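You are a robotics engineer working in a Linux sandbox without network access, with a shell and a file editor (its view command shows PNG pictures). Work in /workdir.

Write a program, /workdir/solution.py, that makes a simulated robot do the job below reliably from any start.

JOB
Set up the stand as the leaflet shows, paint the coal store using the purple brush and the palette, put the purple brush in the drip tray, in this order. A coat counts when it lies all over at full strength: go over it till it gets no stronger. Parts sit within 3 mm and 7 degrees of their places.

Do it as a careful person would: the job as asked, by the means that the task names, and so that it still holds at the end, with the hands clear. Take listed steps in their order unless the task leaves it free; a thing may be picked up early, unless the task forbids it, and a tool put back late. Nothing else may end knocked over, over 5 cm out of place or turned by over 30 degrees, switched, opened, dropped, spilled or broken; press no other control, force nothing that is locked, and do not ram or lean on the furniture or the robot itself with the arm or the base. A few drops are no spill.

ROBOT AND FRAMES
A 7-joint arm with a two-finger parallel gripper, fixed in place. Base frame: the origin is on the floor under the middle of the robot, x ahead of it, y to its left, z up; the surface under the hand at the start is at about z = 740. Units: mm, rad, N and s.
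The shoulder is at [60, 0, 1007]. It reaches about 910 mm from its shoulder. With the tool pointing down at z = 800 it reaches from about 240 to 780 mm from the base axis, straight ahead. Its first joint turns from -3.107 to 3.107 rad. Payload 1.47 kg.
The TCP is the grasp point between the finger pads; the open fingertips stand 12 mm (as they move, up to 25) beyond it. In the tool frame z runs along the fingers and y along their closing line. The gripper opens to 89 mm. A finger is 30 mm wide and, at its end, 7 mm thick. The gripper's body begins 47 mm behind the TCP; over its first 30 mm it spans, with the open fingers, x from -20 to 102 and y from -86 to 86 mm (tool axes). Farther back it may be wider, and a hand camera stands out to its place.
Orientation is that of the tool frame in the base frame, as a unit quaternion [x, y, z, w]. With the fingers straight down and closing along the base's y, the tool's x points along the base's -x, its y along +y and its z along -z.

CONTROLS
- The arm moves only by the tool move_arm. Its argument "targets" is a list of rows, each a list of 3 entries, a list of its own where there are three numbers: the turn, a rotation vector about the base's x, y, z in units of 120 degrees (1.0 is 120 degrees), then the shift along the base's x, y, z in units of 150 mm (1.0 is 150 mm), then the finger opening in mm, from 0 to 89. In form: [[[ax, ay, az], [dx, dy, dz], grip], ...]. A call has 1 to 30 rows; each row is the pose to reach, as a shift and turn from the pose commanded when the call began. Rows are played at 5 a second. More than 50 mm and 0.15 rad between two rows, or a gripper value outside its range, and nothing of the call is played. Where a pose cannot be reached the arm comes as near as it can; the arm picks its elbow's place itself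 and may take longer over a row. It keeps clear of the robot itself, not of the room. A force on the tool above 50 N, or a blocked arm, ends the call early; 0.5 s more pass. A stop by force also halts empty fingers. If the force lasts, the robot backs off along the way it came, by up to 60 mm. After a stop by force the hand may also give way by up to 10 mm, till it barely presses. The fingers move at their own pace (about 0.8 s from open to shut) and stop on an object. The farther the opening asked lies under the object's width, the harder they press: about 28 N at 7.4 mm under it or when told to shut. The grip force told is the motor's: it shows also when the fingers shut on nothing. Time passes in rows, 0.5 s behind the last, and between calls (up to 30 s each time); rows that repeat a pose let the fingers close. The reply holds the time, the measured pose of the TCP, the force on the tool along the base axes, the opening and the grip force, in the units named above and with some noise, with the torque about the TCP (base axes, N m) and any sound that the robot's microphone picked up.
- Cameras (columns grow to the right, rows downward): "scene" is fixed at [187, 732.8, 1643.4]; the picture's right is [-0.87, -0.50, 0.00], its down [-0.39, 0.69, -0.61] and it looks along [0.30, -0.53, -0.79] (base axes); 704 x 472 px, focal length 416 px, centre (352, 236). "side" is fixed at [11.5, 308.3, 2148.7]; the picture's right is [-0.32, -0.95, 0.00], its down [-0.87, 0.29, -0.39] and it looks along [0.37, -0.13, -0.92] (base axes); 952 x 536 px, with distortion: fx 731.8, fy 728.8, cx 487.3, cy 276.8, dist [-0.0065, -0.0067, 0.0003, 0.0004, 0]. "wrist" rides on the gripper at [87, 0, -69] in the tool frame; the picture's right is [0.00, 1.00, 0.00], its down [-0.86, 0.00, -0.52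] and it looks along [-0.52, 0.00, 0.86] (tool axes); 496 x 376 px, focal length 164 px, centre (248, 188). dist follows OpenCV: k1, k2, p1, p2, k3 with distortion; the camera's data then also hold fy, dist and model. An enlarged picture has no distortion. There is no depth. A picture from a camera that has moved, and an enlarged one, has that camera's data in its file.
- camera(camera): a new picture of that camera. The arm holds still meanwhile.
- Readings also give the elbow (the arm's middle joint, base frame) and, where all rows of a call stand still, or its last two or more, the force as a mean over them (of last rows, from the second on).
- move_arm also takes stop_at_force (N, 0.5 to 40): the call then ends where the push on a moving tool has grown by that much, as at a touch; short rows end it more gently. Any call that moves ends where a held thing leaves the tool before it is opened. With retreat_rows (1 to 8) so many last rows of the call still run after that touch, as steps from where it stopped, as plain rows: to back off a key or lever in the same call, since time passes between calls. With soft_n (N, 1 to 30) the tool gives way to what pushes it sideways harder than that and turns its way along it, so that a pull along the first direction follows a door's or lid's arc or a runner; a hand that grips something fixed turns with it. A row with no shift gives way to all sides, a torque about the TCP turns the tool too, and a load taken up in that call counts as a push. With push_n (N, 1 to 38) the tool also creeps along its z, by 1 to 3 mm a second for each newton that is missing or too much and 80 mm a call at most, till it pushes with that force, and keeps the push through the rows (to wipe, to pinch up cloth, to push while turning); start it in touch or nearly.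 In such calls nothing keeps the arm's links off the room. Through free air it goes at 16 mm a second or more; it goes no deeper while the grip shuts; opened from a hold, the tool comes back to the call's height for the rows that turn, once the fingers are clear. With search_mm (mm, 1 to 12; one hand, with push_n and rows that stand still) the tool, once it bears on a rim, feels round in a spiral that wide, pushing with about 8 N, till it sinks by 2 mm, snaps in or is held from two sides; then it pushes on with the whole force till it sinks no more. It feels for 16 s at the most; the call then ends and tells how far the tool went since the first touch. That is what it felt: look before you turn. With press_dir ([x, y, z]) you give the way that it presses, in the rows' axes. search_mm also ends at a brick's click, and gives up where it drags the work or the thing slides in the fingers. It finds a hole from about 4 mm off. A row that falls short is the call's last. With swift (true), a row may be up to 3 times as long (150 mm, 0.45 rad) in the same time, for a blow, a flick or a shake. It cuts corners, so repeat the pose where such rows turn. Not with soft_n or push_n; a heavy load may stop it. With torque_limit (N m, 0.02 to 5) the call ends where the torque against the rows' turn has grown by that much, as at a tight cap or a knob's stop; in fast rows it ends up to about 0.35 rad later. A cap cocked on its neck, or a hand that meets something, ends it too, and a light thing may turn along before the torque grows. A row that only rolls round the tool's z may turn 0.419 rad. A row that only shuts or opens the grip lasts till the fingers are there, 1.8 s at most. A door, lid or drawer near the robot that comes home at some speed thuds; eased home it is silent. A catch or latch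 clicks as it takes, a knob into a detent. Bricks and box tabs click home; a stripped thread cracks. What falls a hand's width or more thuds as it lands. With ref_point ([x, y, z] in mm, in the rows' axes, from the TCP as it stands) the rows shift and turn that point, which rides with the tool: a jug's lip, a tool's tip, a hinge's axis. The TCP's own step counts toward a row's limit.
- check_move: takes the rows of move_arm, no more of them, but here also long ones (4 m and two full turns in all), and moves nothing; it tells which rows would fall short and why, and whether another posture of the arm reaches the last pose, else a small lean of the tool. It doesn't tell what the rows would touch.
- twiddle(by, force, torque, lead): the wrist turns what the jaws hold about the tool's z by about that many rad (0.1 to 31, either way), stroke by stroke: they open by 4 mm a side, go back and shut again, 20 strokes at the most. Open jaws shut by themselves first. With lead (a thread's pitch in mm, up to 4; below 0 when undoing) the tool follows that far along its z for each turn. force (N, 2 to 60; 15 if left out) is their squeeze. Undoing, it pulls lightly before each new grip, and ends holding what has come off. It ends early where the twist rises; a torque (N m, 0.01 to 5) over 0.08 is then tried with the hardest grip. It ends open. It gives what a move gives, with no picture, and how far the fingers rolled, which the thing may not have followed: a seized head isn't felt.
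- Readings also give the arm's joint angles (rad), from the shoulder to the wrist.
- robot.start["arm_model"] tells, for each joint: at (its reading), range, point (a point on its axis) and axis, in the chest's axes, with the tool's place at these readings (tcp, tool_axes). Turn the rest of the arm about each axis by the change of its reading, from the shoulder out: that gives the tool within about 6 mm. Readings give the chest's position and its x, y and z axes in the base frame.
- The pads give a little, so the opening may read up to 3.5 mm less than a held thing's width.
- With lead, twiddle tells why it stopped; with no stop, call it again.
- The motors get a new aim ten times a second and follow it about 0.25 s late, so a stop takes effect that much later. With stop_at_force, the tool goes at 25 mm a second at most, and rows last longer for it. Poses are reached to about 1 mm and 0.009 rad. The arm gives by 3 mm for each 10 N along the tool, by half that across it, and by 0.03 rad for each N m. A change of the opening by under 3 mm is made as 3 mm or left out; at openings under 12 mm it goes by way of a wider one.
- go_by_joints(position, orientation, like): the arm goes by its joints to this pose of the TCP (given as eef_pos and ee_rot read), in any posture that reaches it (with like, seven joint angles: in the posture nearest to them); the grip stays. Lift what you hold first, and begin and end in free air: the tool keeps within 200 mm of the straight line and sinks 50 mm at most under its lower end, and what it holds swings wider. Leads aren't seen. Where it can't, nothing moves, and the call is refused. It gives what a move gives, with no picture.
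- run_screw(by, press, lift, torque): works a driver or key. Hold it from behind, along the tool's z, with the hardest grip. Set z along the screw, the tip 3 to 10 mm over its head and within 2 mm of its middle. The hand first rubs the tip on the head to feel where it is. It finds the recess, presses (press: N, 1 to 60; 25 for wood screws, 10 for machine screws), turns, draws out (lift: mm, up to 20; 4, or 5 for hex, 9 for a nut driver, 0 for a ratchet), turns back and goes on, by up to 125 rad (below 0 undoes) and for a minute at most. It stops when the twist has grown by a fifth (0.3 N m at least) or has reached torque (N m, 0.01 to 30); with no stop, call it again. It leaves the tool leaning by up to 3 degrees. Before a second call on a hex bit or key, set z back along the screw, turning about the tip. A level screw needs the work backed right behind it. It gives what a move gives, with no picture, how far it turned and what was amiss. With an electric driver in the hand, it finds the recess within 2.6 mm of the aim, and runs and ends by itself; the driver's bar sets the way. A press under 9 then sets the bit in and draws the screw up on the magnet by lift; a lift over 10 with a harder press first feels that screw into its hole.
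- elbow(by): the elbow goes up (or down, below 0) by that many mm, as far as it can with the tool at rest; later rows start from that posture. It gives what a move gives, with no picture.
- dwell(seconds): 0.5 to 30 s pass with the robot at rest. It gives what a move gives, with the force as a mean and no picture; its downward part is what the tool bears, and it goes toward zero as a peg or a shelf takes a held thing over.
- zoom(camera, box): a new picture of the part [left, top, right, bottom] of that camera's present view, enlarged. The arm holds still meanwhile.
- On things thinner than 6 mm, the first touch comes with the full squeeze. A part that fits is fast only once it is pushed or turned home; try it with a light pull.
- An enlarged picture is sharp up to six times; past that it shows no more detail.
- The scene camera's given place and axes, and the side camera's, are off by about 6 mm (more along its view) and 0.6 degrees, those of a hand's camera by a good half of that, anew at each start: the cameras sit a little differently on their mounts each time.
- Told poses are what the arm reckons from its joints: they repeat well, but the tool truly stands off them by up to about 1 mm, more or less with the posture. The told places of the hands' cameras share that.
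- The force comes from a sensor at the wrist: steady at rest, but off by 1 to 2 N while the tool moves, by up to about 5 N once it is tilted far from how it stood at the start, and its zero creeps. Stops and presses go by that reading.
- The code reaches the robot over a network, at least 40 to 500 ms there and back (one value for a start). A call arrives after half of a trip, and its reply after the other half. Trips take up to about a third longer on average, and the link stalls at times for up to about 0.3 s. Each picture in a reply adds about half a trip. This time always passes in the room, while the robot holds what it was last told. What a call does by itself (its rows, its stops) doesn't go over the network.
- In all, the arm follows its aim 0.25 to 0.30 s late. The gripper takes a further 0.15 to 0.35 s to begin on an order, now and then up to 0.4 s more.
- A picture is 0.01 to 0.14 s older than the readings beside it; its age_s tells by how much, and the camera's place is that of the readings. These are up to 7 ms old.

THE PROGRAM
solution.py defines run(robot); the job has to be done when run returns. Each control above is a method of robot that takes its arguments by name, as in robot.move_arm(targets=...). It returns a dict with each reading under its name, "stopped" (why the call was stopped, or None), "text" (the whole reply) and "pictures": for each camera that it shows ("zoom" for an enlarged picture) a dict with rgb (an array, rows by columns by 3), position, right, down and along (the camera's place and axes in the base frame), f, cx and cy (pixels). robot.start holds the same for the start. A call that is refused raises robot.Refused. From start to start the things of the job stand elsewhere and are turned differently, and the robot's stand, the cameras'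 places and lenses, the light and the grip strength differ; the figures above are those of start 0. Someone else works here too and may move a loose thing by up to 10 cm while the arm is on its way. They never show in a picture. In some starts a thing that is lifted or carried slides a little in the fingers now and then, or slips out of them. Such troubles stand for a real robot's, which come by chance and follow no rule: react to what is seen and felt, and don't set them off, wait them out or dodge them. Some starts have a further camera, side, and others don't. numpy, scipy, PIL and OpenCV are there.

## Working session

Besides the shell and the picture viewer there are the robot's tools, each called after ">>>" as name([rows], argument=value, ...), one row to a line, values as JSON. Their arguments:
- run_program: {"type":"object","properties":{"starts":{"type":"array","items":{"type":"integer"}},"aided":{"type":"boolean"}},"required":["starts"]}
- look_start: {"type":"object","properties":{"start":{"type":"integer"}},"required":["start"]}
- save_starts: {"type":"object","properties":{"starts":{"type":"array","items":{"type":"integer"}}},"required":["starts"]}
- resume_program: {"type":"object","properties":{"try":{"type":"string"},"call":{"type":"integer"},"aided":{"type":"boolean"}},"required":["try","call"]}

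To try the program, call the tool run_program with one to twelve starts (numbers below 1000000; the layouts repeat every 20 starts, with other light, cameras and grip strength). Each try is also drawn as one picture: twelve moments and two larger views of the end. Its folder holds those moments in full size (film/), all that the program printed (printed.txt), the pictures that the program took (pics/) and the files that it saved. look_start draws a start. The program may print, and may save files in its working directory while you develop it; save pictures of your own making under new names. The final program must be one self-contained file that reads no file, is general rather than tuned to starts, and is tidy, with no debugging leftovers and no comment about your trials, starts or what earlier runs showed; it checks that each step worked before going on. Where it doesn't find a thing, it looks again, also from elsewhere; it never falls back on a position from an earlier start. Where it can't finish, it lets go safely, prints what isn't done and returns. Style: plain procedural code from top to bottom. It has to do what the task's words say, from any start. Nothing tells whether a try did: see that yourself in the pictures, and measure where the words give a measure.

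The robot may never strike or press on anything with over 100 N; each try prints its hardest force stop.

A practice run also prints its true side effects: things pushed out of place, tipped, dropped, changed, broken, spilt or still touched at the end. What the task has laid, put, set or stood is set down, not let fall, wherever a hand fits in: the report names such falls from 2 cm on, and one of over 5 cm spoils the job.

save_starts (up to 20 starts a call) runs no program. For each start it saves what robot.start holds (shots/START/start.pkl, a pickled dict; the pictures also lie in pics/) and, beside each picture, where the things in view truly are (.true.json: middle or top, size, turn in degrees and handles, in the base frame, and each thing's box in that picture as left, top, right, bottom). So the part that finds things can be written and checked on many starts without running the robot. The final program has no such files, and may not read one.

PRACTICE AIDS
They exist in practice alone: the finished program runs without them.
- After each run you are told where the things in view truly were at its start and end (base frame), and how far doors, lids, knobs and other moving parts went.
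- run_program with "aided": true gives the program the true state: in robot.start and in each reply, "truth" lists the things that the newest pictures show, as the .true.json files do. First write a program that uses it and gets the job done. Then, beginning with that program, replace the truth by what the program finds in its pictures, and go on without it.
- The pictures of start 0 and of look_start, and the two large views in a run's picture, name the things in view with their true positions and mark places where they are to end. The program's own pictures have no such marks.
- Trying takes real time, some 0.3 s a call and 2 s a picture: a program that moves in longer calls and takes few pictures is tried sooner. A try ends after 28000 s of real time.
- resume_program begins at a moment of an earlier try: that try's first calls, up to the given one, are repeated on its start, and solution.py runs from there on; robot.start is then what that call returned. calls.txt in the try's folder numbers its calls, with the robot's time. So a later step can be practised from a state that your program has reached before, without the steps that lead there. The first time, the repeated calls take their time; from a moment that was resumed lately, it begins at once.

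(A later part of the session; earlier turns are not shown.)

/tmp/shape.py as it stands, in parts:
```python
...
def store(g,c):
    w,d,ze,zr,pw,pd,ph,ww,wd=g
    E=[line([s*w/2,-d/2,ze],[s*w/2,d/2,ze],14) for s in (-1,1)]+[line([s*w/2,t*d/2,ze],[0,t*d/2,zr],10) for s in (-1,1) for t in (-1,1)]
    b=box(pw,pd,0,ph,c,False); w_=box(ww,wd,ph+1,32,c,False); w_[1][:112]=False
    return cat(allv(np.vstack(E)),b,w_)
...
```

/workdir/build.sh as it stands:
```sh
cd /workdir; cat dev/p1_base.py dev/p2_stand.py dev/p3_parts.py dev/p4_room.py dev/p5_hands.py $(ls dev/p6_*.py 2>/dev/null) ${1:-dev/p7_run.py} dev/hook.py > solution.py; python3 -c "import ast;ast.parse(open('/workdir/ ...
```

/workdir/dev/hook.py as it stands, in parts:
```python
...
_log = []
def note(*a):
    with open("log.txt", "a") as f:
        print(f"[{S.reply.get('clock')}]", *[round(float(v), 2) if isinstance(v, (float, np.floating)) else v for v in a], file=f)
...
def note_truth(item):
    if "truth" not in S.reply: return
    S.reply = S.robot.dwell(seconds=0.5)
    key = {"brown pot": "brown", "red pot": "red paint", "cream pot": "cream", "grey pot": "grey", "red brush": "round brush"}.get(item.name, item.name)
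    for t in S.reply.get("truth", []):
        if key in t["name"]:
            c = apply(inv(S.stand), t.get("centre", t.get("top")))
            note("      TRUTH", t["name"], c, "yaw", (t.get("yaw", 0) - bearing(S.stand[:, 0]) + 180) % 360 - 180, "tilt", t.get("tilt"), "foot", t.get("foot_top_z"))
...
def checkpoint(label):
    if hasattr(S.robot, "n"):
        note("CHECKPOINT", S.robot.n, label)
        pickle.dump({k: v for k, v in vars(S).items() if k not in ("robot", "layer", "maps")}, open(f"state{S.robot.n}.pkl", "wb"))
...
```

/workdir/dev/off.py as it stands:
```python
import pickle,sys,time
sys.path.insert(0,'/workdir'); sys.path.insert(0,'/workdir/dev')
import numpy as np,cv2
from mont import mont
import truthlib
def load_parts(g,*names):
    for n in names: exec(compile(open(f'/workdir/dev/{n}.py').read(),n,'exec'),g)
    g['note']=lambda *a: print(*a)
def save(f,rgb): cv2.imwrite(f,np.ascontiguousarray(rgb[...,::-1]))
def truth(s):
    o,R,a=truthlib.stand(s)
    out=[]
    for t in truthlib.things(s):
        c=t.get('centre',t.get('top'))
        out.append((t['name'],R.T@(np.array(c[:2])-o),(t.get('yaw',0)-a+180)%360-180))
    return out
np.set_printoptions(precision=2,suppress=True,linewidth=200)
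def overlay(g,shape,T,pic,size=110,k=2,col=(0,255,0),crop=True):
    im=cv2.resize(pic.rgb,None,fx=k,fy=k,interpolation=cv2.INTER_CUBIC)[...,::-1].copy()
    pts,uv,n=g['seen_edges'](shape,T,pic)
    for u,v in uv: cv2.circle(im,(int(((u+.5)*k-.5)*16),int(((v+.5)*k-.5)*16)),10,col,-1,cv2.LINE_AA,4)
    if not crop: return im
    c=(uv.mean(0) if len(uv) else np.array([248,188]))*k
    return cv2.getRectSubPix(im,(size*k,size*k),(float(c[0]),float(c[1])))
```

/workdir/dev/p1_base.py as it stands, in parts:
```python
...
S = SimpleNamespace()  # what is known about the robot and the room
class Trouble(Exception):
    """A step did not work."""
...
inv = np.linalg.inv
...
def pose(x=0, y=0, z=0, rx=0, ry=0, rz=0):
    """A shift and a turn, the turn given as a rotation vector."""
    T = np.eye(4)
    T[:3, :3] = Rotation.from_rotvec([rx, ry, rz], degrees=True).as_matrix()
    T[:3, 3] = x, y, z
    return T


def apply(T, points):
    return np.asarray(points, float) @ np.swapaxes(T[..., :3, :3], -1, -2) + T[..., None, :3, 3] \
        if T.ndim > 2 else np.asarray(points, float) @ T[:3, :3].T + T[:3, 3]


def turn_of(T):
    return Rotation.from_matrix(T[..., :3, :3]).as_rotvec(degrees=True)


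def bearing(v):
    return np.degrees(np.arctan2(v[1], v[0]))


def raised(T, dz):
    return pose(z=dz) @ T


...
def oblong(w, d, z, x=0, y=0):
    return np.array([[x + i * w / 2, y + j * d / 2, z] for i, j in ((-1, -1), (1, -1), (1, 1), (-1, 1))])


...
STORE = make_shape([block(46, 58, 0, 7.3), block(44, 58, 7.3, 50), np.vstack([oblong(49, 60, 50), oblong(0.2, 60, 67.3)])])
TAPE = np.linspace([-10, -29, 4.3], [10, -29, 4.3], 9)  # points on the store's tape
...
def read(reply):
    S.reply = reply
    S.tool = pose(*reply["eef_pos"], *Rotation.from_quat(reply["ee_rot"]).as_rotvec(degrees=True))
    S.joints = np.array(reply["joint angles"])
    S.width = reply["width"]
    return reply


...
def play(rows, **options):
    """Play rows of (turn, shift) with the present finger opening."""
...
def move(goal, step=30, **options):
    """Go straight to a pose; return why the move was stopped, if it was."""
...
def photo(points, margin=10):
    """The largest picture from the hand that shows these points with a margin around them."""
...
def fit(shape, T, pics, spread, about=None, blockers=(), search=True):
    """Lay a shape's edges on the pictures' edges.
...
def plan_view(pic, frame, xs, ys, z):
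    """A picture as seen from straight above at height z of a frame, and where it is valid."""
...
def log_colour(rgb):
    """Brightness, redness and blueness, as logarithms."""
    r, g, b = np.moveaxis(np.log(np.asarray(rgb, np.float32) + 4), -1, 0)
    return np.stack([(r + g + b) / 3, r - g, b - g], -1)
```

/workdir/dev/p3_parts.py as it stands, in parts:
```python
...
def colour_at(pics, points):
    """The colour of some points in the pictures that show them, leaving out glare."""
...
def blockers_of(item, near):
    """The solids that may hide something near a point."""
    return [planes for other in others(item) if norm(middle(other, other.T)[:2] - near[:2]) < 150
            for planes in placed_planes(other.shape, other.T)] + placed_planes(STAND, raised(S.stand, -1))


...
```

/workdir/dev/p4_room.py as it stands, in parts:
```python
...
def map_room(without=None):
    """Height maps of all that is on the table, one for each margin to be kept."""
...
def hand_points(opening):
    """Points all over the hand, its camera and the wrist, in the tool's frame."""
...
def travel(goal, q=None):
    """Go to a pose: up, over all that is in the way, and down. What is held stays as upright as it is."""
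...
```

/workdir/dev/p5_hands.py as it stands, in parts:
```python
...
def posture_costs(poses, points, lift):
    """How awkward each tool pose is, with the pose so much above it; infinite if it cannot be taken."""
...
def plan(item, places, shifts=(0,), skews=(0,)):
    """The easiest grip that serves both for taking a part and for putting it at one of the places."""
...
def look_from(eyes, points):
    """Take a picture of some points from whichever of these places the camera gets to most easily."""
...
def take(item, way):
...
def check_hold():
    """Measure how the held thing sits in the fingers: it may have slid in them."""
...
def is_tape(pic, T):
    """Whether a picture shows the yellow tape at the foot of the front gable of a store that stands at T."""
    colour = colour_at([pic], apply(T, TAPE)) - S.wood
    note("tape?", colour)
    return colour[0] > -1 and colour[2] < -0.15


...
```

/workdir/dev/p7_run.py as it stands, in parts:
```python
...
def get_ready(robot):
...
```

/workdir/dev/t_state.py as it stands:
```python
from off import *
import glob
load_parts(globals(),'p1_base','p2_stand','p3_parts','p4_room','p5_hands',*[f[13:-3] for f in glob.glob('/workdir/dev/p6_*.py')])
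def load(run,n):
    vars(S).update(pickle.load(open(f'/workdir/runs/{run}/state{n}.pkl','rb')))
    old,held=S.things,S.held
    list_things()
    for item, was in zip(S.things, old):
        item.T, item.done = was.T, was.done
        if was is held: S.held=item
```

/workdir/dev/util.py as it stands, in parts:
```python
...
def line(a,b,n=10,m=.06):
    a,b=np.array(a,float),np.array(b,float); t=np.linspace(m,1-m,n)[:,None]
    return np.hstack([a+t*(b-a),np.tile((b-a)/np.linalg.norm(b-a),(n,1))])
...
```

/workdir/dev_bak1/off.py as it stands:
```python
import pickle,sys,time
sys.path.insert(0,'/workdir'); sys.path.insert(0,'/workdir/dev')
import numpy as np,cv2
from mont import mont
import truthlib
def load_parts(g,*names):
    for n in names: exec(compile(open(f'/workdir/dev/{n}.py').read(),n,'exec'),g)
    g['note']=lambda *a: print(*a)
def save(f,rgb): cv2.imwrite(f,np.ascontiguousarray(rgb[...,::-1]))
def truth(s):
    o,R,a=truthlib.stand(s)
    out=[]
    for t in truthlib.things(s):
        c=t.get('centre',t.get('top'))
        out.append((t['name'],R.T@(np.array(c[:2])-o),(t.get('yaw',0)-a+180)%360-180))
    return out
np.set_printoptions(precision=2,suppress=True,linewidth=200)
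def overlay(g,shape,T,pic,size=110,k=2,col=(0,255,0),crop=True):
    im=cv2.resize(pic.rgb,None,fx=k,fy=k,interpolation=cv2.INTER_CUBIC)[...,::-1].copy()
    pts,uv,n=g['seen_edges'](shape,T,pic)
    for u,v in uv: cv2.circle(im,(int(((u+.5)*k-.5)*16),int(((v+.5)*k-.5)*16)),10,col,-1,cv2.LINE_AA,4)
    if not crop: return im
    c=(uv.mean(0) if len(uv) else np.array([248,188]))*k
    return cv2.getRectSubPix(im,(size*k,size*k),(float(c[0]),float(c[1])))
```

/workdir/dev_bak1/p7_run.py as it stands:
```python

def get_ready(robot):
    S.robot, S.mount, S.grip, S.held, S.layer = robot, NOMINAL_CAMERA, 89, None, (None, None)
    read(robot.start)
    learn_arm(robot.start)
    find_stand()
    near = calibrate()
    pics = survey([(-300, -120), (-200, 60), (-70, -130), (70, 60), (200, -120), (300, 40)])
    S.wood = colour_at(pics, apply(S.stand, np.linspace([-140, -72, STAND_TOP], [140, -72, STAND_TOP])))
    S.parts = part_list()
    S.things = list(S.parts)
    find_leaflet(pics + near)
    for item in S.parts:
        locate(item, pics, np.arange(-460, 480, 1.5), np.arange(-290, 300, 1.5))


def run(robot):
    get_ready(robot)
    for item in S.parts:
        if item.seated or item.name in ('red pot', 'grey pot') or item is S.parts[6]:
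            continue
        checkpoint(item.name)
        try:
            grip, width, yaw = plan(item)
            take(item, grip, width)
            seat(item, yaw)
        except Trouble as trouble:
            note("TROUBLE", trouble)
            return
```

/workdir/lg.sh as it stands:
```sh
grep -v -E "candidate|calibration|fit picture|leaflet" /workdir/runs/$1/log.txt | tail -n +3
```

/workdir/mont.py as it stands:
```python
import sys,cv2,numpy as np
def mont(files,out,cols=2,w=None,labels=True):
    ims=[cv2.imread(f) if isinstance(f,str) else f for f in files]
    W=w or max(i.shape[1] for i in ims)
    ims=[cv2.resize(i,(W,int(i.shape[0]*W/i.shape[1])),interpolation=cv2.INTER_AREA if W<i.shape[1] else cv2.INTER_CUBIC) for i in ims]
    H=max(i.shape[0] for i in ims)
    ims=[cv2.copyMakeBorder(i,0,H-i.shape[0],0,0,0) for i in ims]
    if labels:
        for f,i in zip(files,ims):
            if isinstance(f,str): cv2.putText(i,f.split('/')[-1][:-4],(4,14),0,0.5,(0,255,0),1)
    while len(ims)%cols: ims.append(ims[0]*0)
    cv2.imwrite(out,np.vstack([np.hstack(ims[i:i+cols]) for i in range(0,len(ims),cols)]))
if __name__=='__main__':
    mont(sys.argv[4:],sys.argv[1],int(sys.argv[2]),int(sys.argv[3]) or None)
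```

```bash
cd /workdir; cat > dev/p6_paint.py <<'EOF'

# ---------------------------------------------------------------- painting

PAINT_TOP = 18  # of the paint on the palette
WALL = pose(y=-29, rx=90)  # in the store's frame: x to the right, y up, z out of the taped gable
STROKES = (42, 32, 22, 12)  # their heights on the gable
PRESS = 1.2  # how far the bristles are led into the wall


def brush_pose(frame, tip, heading, pitch):
    """The brush with its tip at a point of a frame, pointing along heading and down by pitch."""
    return frame @ pose(*tip, rz=heading) @ pose(ry=90 + pitch) @ pose(z=-150)


def on_wall(x, z, depth):
    return brush_pose(S.store.T, apply(WALL, [x, z, -depth]), 90, 15)


def easiest(places, lift):
    """Of several places for the held thing, the one that is easiest for the arm."""
    map_room()
    costs = posture_costs(np.array(places) @ inv(S.hold), hand_points(int(S.width)), lift) + 0.05 * np.arange(len(places))
    note("easiest", costs)
    if np.isinf(costs.min()):
        raise Trouble(f"the {S.held.name} cannot be brought there")
    return places[costs.argmin()]


def take_brush():
    map_room(S.brush)
    take(S.brush, plan(S.brush, [on_wall(0, min(STROKES), 0)]))
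    move(raised(S.tool, 50))
    check_hold()


def bristle_colour():
    points = apply(S.tool @ S.hold, oblong(1, 3, 140))
    points = np.vstack([points, apply(S.tool @ S.hold, oblong(1, 3, 146))])
    return colour_at([photo(points, 25)], points) - S.wood


def load_brush():
    """Touch the paint on the palette with the bristles."""
    back = bearing((inv(S.palette.T) @ S.stand)[:, 1])
    place = easiest([brush_pose(S.palette.T, (0, 0, PAINT_TOP), back + turn, pitch) for pitch in (45, 35) for turn in (0, 10)], 30)
    travel(raised(place, 20) @ inv(S.hold))
    check_hold()
    note("bristles before", bristle_colour())
    move(raised(place, 4) @ inv(S.hold), 10)
    st = move(raised(place, -1) @ inv(S.hold), 0.4, stop_at_force=1)
    note('dip', st and st[:20], apply(inv(S.palette.T) @ S.tool @ S.hold, [0, 0, 150]), S.reply['wrist_force'])
    move(raised(place, 20) @ inv(S.hold))
    note("bristles after", bristle_colour())


def stroke(z):
    """Brush across the gable and back at one height."""
    travel(on_wall(0, z, -15) @ inv(S.hold))
    across = [(x, PRESS) for x in (0, *np.linspace(0, -16, 9), -16, -16, *np.linspace(-16, 16, 17), 16, 16, *np.linspace(16, 0, 9))]
    course = [(0, -9), (0, -4), (0, -2), (0, -0.5), *across, (0, -5), (0, -15), (0, -15)]
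    for k in range(0, len(course), 30):
        stopped = play([(np.zeros(3), (on_wall(x, z, depth) @ inv(S.hold) - S.tool)[:3, 3]) for x, depth in course[k:k + 30]])
        if stopped:
            raise Trouble(stopped)


def look_at_wall():
    """Measure where the store stands, and how red each small square of the gable is."""
    T = S.store.T
    eyes = [apply(T, [x, -y, z]) for y, z in ((150, 110), (160, 150), (190, 190)) for x in (0, 50, -50)]
    pic = look_from(eyes, apply(T, np.vstack([TAPE, [[-22, -29, 47], [22, -29, 47], [0, -31, 66]]])))
    if pic is None:
        raise Trouble("the gable cannot be seen")
    S.store.T, share = fit(STORE, T, [pic], (1.5, 1.5, 0.5, 0.3, 0.3, 3), blockers=blockers_of(S.store, T[:3, 3]))
    note('store', share, (inv(T) @ S.store.T)[:3, 3], turn_of(inv(T) @ S.store.T))
    note_truth(S.store)
    is_tape(pic, S.store.T)
    image = plan_view(pic, S.store.T @ WALL, np.arange(-18, 18, 0.25), np.arange(9, 45, 0.25), 0)[0]
    debug_wall(pic)
    colour = log_colour(cv2.resize(image.astype(np.float32), (6, 6), interpolation=cv2.INTER_AREA)) - S.wood
    note("wall\n", colour[::-1, :, 1], "\n", colour[::-1, :, 0])
    return colour[..., 1]
EOF
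cat >> dev/hook.py <<'EOF'
def debug_wall(pic):
    _log.append(1)
    im = plan_view(pic, S.store.T @ pose(y=-29, rx=90), np.arange(-28, 28, 0.2), np.arange(-2, 70, 0.2), 0)[0][::-1]
    cv2.imwrite(f'w_{len(_log):03d}.png', im[..., ::-1])
    pickle.dump((SimpleNamespace(**{k: v for k, v in vars(pic).items() if k != "clear"}), S.store.T, S.wood), open(f'w_{len(_log):03d}.pkl', 'wb'))
EOF
cat > dev/x1.py <<'EOF'
exec(open('/workdir/dev/p7_run.py').read())
def run(robot):
    get_ready(robot)
    look_at_wall()
    for coat in range(6):
        for z in STROKES:
            load_brush()
            stroke(z)
        look_at_wall()
        checkpoint(f"coat {coat}")
EOF
sh build.sh dev/x1.py; echo "019_start0 331" > resume.txt
```

```text
(no output)
```

>>> resume_program(try="019_start0", call=331, aided=true)

```text
start 0: the program ran to its end; ended at 1259 s after 273 calls; force stops 0; side effects: ps flat brush is still touched; picture: runs/022_start0/film.png
truly, at the start (base frame, mm): stubby brown paint pot middle [581.0, 538.0, 775.0], turned 29.0 degrees; stubby red paint pot middle [674.0, 560.0, 775.0], turned 60.0 degrees; stubby cream paint pot middle [500.0, 540.0, 775.0], turned 64.0 degrees; stubby grey paint pot middle [415.0, 519.0, 775.0], turned -157.0 degrees; thimble cup middle [434.0, 32.0, 753.0], turned -80.0 degrees; thimble cup middle [375.0, 25.0, 753.0], turned 15.0 degrees; brush washing beaker middle [389.0, 586.0, 764.0], turned -92.0 degrees; dabbing sponge middle [617.0, 459.0, 755.0], turned -121.0 degrees; wooden painting handle middle [374.0, -47.0, 768.0], turned -36.0 degrees; model cradle middle [597.0, 45.0, 747.0], turned 151.0 degrees; coal store middle [668.0, -45.0, 774.0], turned 0.0 degrees; palette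 middle [480.0, -59.0, 749.0], turned -62.0 degrees; red round brush middle [432.0, 372.0, 756.0], turned 1.0 degrees; red round brush middle [474.0, 372.0, 756.0], turned 1.0 degrees; purple brush middle [474.0, 166.0, 756.0], turned 1.0 degrees; drip tray top [407.0, 164.0, 744.0], turned -90.0 degrees
truly, at the end (base frame, mm): stubby brown paint pot middle [641.0, 355.0, 783.0], turned 29.0 degrees; stubby red paint pot middle [642.0, 295.0, 783.0], turned 120.0 degrees; stubby cream paint pot middle [642.0, 235.0, 783.0], turned 94.0 degrees; stubby grey paint pot middle [642.0, 175.0, 783.0], turned -171.0 degrees; thimble cup middle [536.0, 391.0, 767.0], turned 10.0 degrees; thimble cup middle [582.0, 391.0, 767.0], turned 15.0 degrees; brush washing beaker middle [560.0, 327.0, 776.0], turned -122.0 degrees; dabbing sponge middle [642.0, 400.0, 769.0], turned -90.0 degrees; wooden painting handle middle [548.0, 265.0, 773.0], turned -4.0 degrees; model cradle middle [548.0, 265.0, 800.0], turned -94.0 degrees; coal store middle [549.0, 265.0, 837.0], turned -94.0 degrees; palette middle [560.0, 203.0, 765.0], turned 90.0 degrees; red round brush middle [544.0, 135.0, 819.0], turned 86.0 degrees; red round brush middle [600.0, 135.0, 819.0], turned 133.0 degrees; purple brush middle [449.0, 236.0, 852.0], turned -80.0 degrees; drip tray top [407.0, 164.0, 744.0], turned -90.0 degrees
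```

```bash
cd /workdir; sh lg.sh 022_start0 | grep -v -E "travel|easiest" | cut -c1-170; python3 mont.py tmp_m.png 7 220 runs/022_start0/w_*.png
```

```text
[594.4]       TRUTH coal store [  0.58 -42.4   97.25] yaw -0.03 tilt 0 foot [803.0, 871.0]
[594.4] tape? [-0.78  0.07 -1.32]
[594.4] wall
 [[0.11 0.12 0.1  0.11 0.15 0.14]
 [0.09 0.08 0.05 0.1  0.13 0.11]
 [0.06 0.04 0.09 0.11 0.16 0.16]
 [0.07 0.08 0.09 0.11 0.13 0.12]
 [0.05 0.08 0.13 0.1  0.12 0.14]
 [0.07 0.05 0.1  0.13 0.12 0.12]] 
 [[-0.86 -0.91 -0.9  -0.92 -0.97 -0.97]
 [-0.83 -0.84 -0.81 -0.89 -0.89 -0.92]
 [-0.82 -0.8  -0.88 -0.88 -0.97 -0.92]
 [-0.81 -0.85 -0.85 -0.83 -0.95 -0.86]
 [-0.74 -0.72 -0.88 -0.86 -0.86 -0.95]
 [-0.85 -0.8  -0.88 -0.97 -0.91 -0.94]]
[602.7] hold 0.85 [0.84 0.65 0.62 0.53 0.42 0.49 0.55] [0.04 0.15 0.1 ] [ 0.01  0.06 -0.14] 9.6
[602.7] bristles before [-0.32  0.11 -0.37]
[607.1] dip stopped in row 10: t [ 0.13 -0.05 19.33] [0.3, 0.0, -0.2]
[608.1] bristles after [-0.73  0.63 -0.31]
[626.8] hold 0.83 [0.84 0.78 0.59 0.52 0.53 0.51 0.5 ] [ 0.03 -0.03 -0.05] [ 0.01  0.07 -0.  ] 9.6
[626.8] bristles before [-0.53  0.4  -0.37]
[631.5] dip stopped in row 12: t [ 0.22  0.12 19.39] [-0.1, 0.4, 0.5]
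[632.6] bristles after [-0.8   0.65 -0.33]
[651.6] hold 0.86 [0.86 0.75 0.63 0.54 0.49 0.47 0.55] [ 0.04 -0.06  0.1 ] [-0.01  0.08  0.07] 9.6
[651.6] bristles before [-0.69  0.41 -0.38]
[656.4] dip stopped in row 12: t [ 0.93 -0.77 18.83] [-0.2, -0.1, 0.5]
[657.4] bristles after [-0.85  0.64 -0.35]
[676.8] hold 0.83 [0.83 0.74 0.64 0.49 0.53 0.42 0.5 ] [-0.2   0.07  0.04] [-0.    0.07 -0.05] 9.6
[676.8] bristles before [-0.59  0.41 -0.39]
[681.7] dip stopped in row 13: t [-0.27 -0.36 19.09] [0.3, 0.7, -0.3]
[682.7] bristles after [-0.75  0.64 -0.33]
[705.3] store 0.79 [ 0.27  0.21 -0.04] [ 0.05 -0.14 -0.17]
[706.5]       TRUTH coal store [  0.58 -42.4   97.25] yaw -0.03 tilt 0 foot [803.0, 871.0]
[706.5] tape? [-0.72  0.05 -1.38]
[706.5] wall
 [[0.51 0.49 0.52 0.55 0.51 0.55]
 [0.47 0.43 0.46 0.49 0.47 0.48]
 [0.5  0.46 0.51 0.5  0.54 0.55]
 [0.47 0.45 0.51 0.5  0.5  0.52]
 [0.41 0.43 0.48 0.48 0.47 0.48]
 [0.48 0.42 0.48 0.49 0.47 0.43]] 
 [[-0.56 -0.61 -0.58 -0.62 -0.68 -0.74]
 [-0.58 -0.57 -0.53 -0.6  -0.63 -0.63]
 [-0.57 -0.55 -0.54 -0.53 -0.65 -0.6 ]
 [-0.52 -0.55 -0.55 -0.53 -0.58 -0.58]
 [-0.51 -0.6  -0.55 -0.56 -0.61 -0.63]
 [-0.66 -0.64 -0.64 -0.67 -0.73 -0.62]]
[706.5] CHECKPOINT 379 coat 0
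[715.0] hold 0.8 [0.81 0.82 0.61 0.43 0.49 0.49 0.55] [ 0.03 -0.06  0.17] [-0.01  0.12  0.07] 9.6
[715.0] bristles before [-0.78  0.64 -0.31]
[719.9] dip stopped in row 13: t [-0.21 -0.27 18.66] [0.3, 0.2, 0.5]
[720.9] bristles after [-0.76  0.64 -0.31]
[739.1] hold 0.83 [0.84 0.58 0.62 0.55 0.5  0.48 0.39] [-0.05  0.16  0.15] [ 0.01  0.12 -0.15] 9.6
[739.1] bristles before [-0.71  0.62 -0.32]
[743.5] dip stopped in row 10: t [ 0.21  0.64 18.47] [0.5, 0.6, 0.2]
[744.5] bristles after [-0.71  0.64 -0.34]
[762.8] hold 0.83 [0.86 0.87 0.63 0.52 0.39 0.5  0.42] [-0.09 -0.09  0.05] [-0.    0.11  0.08] 9.6
[762.8] bristles before [-0.77  0.64 -0.32]
[767.6] dip stopped in row 12: t [-0.17 -0.65 18.57] [0.2, 0.1, 0.1]
[768.5] bristles after [-0.75  0.63 -0.31]
[786.9] hold 0.8 [0.83 0.82 0.65 0.38 0.52 0.48 0.33] [-0.12  0.08  0.09] [ 0.01  0.1  -0.09] 9.6
[786.9] bristles before [-0.77  0.63 -0.31]
[791.4] dip stopped in row 11: t [ 0.25 -0.19 18.74] [0.5, 0.5, 0.2]
[792.4] bristles after [-0.72  0.65 -0.3 ]
[815.3] store 0.82 [ 0.31 -0.45 -0.04] [ 0.02 -0.14 -0.27]
[816.5]       TRUTH coal store [  0.58 -42.4   97.25] yaw -0.03 tilt 0 foot [803.0, 871.0]
[816.5] tape? [-0.71  0.05 -1.41]
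[816.5] wall
 [[0.52 0.5  0.51 0.52 0.48 0.54]
 [0.46 0.42 0.47 0.49 0.47 0.49]
 [0.47 0.46 0.5  0.52 0.51 0.53]
 [0.47 0.46 0.51 0.5  0.49 0.49]
 [0.44 0.4  0.5  0.52 0.46 0.44]
 [0.42 0.39 0.45 0.47 0.42 0.43]] 
 [[-0.55 -0.59 -0.55 -0.58 -0.62 -0.74]
 [-0.54 -0.54 -0.52 -0.57 -0.63 -0.65]
 [-0.5  -0.53 -0.5  -0.53 -0.6  -0.56]
 [-0.51 -0.54 -0.52 -0.51 -0.58 -0.52]
 [-0.53 -0.52 -0.57 -0.59 -0.6  -0.56]
 [-0.56 -0.57 -0.57 -0.62 -0.63 -0.63]]
[816.5] CHECKPOINT 424 coat 1
[825.2] hold 0.77 [0.81 0.59 0.61 0.5  0.5  0.53 0.63] [ 0.07 -0.08  0.11] [-0.01  0.12  0.09] 9.6
[825.2] bristles before [-0.76  0.65 -0.32]
[829.9] dip stopped in row 12: t [ 0.31  0.58 18.27] [0.0, 0.9, 0.5]
[830.9] bristles after [-0.72  0.65 -0.35]
[850.0] hold 0.79 [0.85 0.73 0.63 0.53 0.51 0.5  0.45] [ 0.07 -0.04  0.08] [0.01 0.12 0.02] 9.6
[850.0] bristles before [-0.7   0.63 -0.3 ]
[855.0] dip stopped in row 13: t [ 0.21 -0.56 18.41] [0.3, 0.3, -0.1]
[856.0] bristles after [-0.79  0.65 -0.35]
[875.0] hold 0.76 [0.79 0.78 0.6  0.5  0.54 0.53 0.39] [-0.1   0.08  0.01] [-0.02  0.08 -0.02] 9.6
[875.0] bristles before [-0.81  0.65 -0.33]
[879.9] dip stopped in row 12: t [-0.66 -0.42 18.42] [0.8, 0.9, 0.1]
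[880.9] bristles after [-0.81  0.64 -0.33]
[900.1] hold 0.76 [0.85 0.76 0.65 0.51 0.56 0.45 0.36] [0.1  0.04 0.18] [ 0.01  0.15 -0.07] 9.6
[900.1] bristles before [-0.86  0.66 -0.35]
[904.7] dip stopped in row 11: t [-0.54  0.26 18.56] [0.6, 0.7, 0.3]
[905.7] bristles after [-0.82  0.66 -0.31]
[927.2] store 0.77 [0.   0.53 0.04] [ 0.06 -0.28 -1.02]
[928.4]       TRUTH coal store [  0.58 -42.4   97.25] yaw -1.03 tilt 0 foot [803.0, 871.0]
[928.4] tape? [-0.84  0.07 -1.42]
[928.4] wall
 [[0.48 0.44 0.47 0.46 0.44 0.43]
 [0.41 0.39 0.43 0.42 0.39 0.4 ]
 [0.45 0.45 0.47 0.46 0.42 0.46]
 [0.46 0.42 0.48 0.46 0.41 0.43]
 [0.42 0.39 0.45 0.43 0.41 0.4 ]
 [0.45 0.39 0.46 0.46 0.42 0.42]] 
 [[-0.71 -0.65 -0.57 -0.57 -0.65 -0.68]
 [-0.66 -0.6  -0.55 -0.55 -0.6  -0.63]
 [-0.61 -0.6  -0.53 -0.53 -0.57 -0.56]
 [-0.6  -0.57 -0.56 -0.55 -0.55 -0.57]
 [-0.58 -0.58 -0.58 -0.56 -0.62 -0.6 ]
 [-0.7  -0.66 -0.66 -0.69 -0.68 -0.68]]
[928.4] CHECKPOINT 469 coat 2
[935.9] hold 0.75 [0.83 0.72 0.59 0.53 0.53 0.47 0.48] [ 0.05 -0.01  0.1 ] [ 0.01  0.11 -0.01] 9.6
[935.9] bristles before [-0.81  0.63 -0.31]
[940.7] dip stopped in row 12: t [ 0.02 -0.68 18.25] [0.2, 0.1, 0.0]
[941.6] bristles after [-0.73  0.66 -0.34]
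[960.5] hold 0.79 [0.83 0.62 0.59 0.5  0.47 0.51 0.62] [0.03 0.   0.04] [ 0.01  0.12 -0.02] 9.6
[960.5] bristles before [-0.83  0.65 -0.31]
[965.5] dip stopped in row 13: t [ 0.42  0.28 18.18] [0.0, 0.5, 0.3]
[966.5] bristles after [-0.73  0.63 -0.3 ]
[985.4] hold 0.76 [0.84 0.86 0.53 0.5  0.58 0.56 0.62] [-0.37 -0.11  1.37] [0.01 1.41 0.13] 9.6
[985.4] bristles before [-0.89  0.66 -0.39]
[989.3] dip stopped in row 8: th [ 0.33 -0.42 19.75] [0.4, 0.8, -0.3]
[990.3] bristles after [-0.81  0.65 -0.31]
[1009.6] hold 0.8 [0.79 0.82 0.57 0.51 0.55 0.5  0.53] [0.04 0.02 0.05] [-0.01  0.04 -0.  ] 9.6
[1009.6] bristles before [-0.84  0.64 -0.33]
[1013.8] dip stopped in row 9: th [-0.07 -0.25 19.46] [0.0, 0.4, -0.4]
[1014.8] bristles after [-0.72  0.64 -0.3 ]
[1036.9] store 0.78 [ 0.17  0.07 -0.06] [ 0.03 -0.14 -0.96]
[1038.1]       TRUTH coal store [  0.58 -42.4   97.25] yaw -2.03 tilt 0 foot [803.0, 871.0]
[1038.1] tape? [-0.89  0.06 -1.48]
[1038.1] wall
 [[0.48 0.46 0.5  0.47 0.38 0.41]
 [0.43 0.41 0.41 0.44 0.41 0.38]
 [0.48 0.44 0.48 0.45 0.44 0.44]
 [0.47 0.42 0.48 0.48 0.43 0.46]
 [0.41 0.4  0.44 0.43 0.41 0.41]
 [0.43 0.41 0.42 0.43 0.4  0.42]] 
 [[-0.72 -0.68 -0.65 -0.62 -0.64 -0.66]
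 [-0.7  -0.65 -0.55 -0.62 -0.67 -0.68]
 [-0.64 -0.62 -0.59 -0.56 -0.65 -0.58]
 [-0.62 -0.6  -0.59 -0.59 -0.63 -0.64]
 [-0.61 -0.64 -0.61 -0.58 -0.67 -0.64]
 [-0.7  -0.73 -0.64 -0.67 -0.72 -0.7 ]]
[1038.1] CHECKPOINT 514 coat 3
[1045.8] hold 0.8 [0.8  0.8  0.62 0.5  0.52 0.48 0.53] [0.07 0.06 0.16] [ 0.02  0.05 -0.11] 9.6
[1045.8] bristles before [-0.7   0.63 -0.29]
[1050.1] dip stopped in row 9: th [ 0.63 -0.16 19.19] [0.3, 0.3, -0.5]
[1051.1] bristles after [-0.8   0.65 -0.33]
[1070.6] hold 0.79 [0.76 0.67 0.59 0.52 0.54 0.56 0.61] [0.05 0.04 0.17] [-0.01  0.08 -0.01] 9.6
[1070.6] bristles before [-0.77  0.65 -0.35]
[1074.8] dip stopped in row 9: th [ 0.24 -0.51 19.17] [0.3, 0.7, 0.0]
[1075.8] bristles after [-0.75  0.66 -0.32]
[1094.9] hold 0.79 [0.8  0.81 0.6  0.49 0.5  0.6  0.36] [0.09 0.   0.08] [-0.    0.09  0.01] 9.6
[1094.9] bristles before [-0.79  0.64 -0.31]
[1099.8] dip stopped in row 12: t [ 0.1  -0.57 18.93] [0.2, 0.9, 0.1]
[1100.8] bristles after [-0.83  0.66 -0.33]
[1119.8] hold 0.8 [0.78 0.67 0.55 0.46 0.49 0.56 0.56] [-0.02 -0.08  0.09] [-0.    0.09  0.07] 9.6
[1119.8] bristles before [-0.81  0.65 -0.33]
[1124.2] dip stopped in row 10: t [-0.04  0.03 18.99] [0.0, 0.7, -0.1]
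[1125.2] bristles after [-0.8   0.66 -0.37]
[1148.0] store 0.81 [-0.09 -0.14  0.  ] [ 0.   -0.06 -0.85]
[1149.3]       TRUTH coal store [  0.58 -42.4   97.25] yaw -3.03 tilt 0 foot [803.0, 871.0]
[1149.3] tape? [-0.75  0.07 -1.5 ]
[1149.3] wall
 [[0.46 0.46 0.5  0.46 0.37 0.39]
 [0.41 0.39 0.43 0.42 0.39 0.35]
 [0.45 0.42 0.48 0.45 0.42 0.42]
 [0.47 0.45 0.46 0.44 0.39 0.43]
 [0.41 0.39 0.45 0.42 0.38 0.41]
 [0.43 0.41 0.45 0.44 0.39 0.42]] 
 [[-0.54 -0.58 -0.57 -0.5  -0.55 -0.53]
 [-0.51 -0.5  -0.49 -0.51 -0.55 -0.54]
 [-0.48 -0.49 -0.48 -0.47 -0.51 -0.47]
 [-0.5  -0.54 -0.46 -0.44 -0.48 -0.49]
 [-0.49 -0.52 -0.51 -0.48 -0.53 -0.55]
 [-0.59 -0.6  -0.57 -0.61 -0.6  -0.61]]
[1149.3] CHECKPOINT 559 coat 4
[1156.9] hold 0.82 [0.83 0.64 0.59 0.54 0.52 0.55 0.51] [ 0.01 -0.03  0.11] [0.   0.11 0.02] 9.6
[1156.9] bristles before [-0.76  0.64 -0.32]
[1161.8] dip stopped in row 12: t [ 0.07 -0.32 18.8 ] [0.3, 0.3, -0.2]
[1162.8] bristles after [-0.85  0.66 -0.39]
[1181.2] hold 0.8 [0.76 0.76 0.48 0.47 0.54 0.51 0.51] [ 0.03 -0.02  0.1 ] [0.   0.1  0.01] 9.6
[1181.2] bristles before [-0.71  0.63 -0.32]
[1186.2] dip stopped in row 13: t [-0.08 -0.58 18.7 ] [0.3, 0.1, -0.1]
[1187.2] bristles after [-0.8   0.65 -0.33]
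[1205.4] hold 0.74 [0.72 0.73 0.62 0.53 0.51 0.6  0.6 ] [-0.09  0.15  0.12] [-0.01  0.08 -0.11] 9.6
[1205.4] bristles before [-0.76  0.65 -0.35]
[1210.2] dip stopped in row 12: t [-0.23 -0.54 18.89] [0.0, 0.5, -0.3]
[1211.1] bristles after [-0.69  0.62 -0.32]
[1229.6] hold 0.76 [0.75 0.75 0.48 0.51 0.48 0.54 0.61] [-0.05 -0.09  0.08] [0.   0.08 0.06] 9.6
[1229.6] bristles before [-0.73  0.64 -0.32]
[1234.4] dip stopped in row 12: t [ 0.03 -0.5  18.66] [-0.1, 0.1, -0.6]
[1235.4] bristles after [-0.79  0.66 -0.29]
[1257.4] store 0.8 [-0.1   0.02 -0.22] [-0.   -0.05 -1.27]
[1258.6]       TRUTH coal store [  0.58 -42.4   97.25] yaw -4.03 tilt 0 foot [803.0, 871.0]
[1258.6] tape? [-0.73  0.06 -1.34]
[1258.6] wall
 [[0.46 0.45 0.48 0.47 0.43 0.42]
 [0.45 0.4  0.39 0.4  0.39 0.37]
 [0.47 0.44 0.47 0.45 0.43 0.45]
 [0.46 0.44 0.47 0.47 0.42 0.42]
 [0.42 0.39 0.44 0.43 0.4  0.4 ]
 [0.44 0.4  0.44 0.44 0.4  0.44]] 
 [[-0.56 -0.59 -0.56 -0.58 -0.69 -0.62]
 [-0.59 -0.55 -0.46 -0.51 -0.59 -0.62]
 [-0.55 -0.54 -0.5  -0.52 -0.56 -0.57]
 [-0.54 -0.57 -0.51 -0.52 -0.56 -0.5 ]
 [-0.54 -0.54 -0.54 -0.53 -0.58 -0.55]
 [-0.64 -0.64 -0.6  -0.64 -0.64 -0.67]]
[1258.6] CHECKPOINT 604 coat 5
```

View /workdir/tmp_m.png

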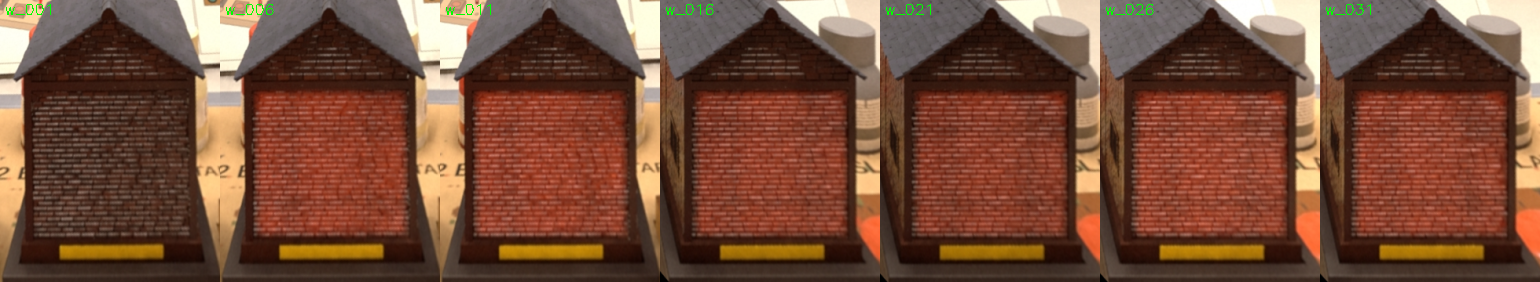

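```bash
cd /workdir; cat > dev/t_wall.py <<'EOF'
from t_state import *
ims=[]
for f in sys.argv[1:]:
    pic,T,wood=pickle.load(open(f,'rb'))
    im=plan_view(pic,T@pose(y=-29,rx=90),np.arange(-25,25,0.1),np.arange(2,52,0.1),0)[0][::-1].copy()
    im=np.clip(im.astype(float)*1.5,0,255).astype(np.uint8)
    for x in (-20,-10,0,10,20): cv2.line(im,(250+10*x,0),(250+10*x,12),(0,255,0),1)
    for z in (10,20,30,40): cv2.line(im,(0,520-10*z),(12,520-10*z),(0,255,0),1)
    ims.append(im)
cv2.imwrite('/workdir/tmp_m.png',np.hstack(ims)[...,::-1])
EOF
cd dev; python3 t_wall.py ../runs/022_start0/w_001.pkl ../runs/022_start0/w_006.pkl ../runs/022_start0/w_031.pkl
```

```text
(no output)
```

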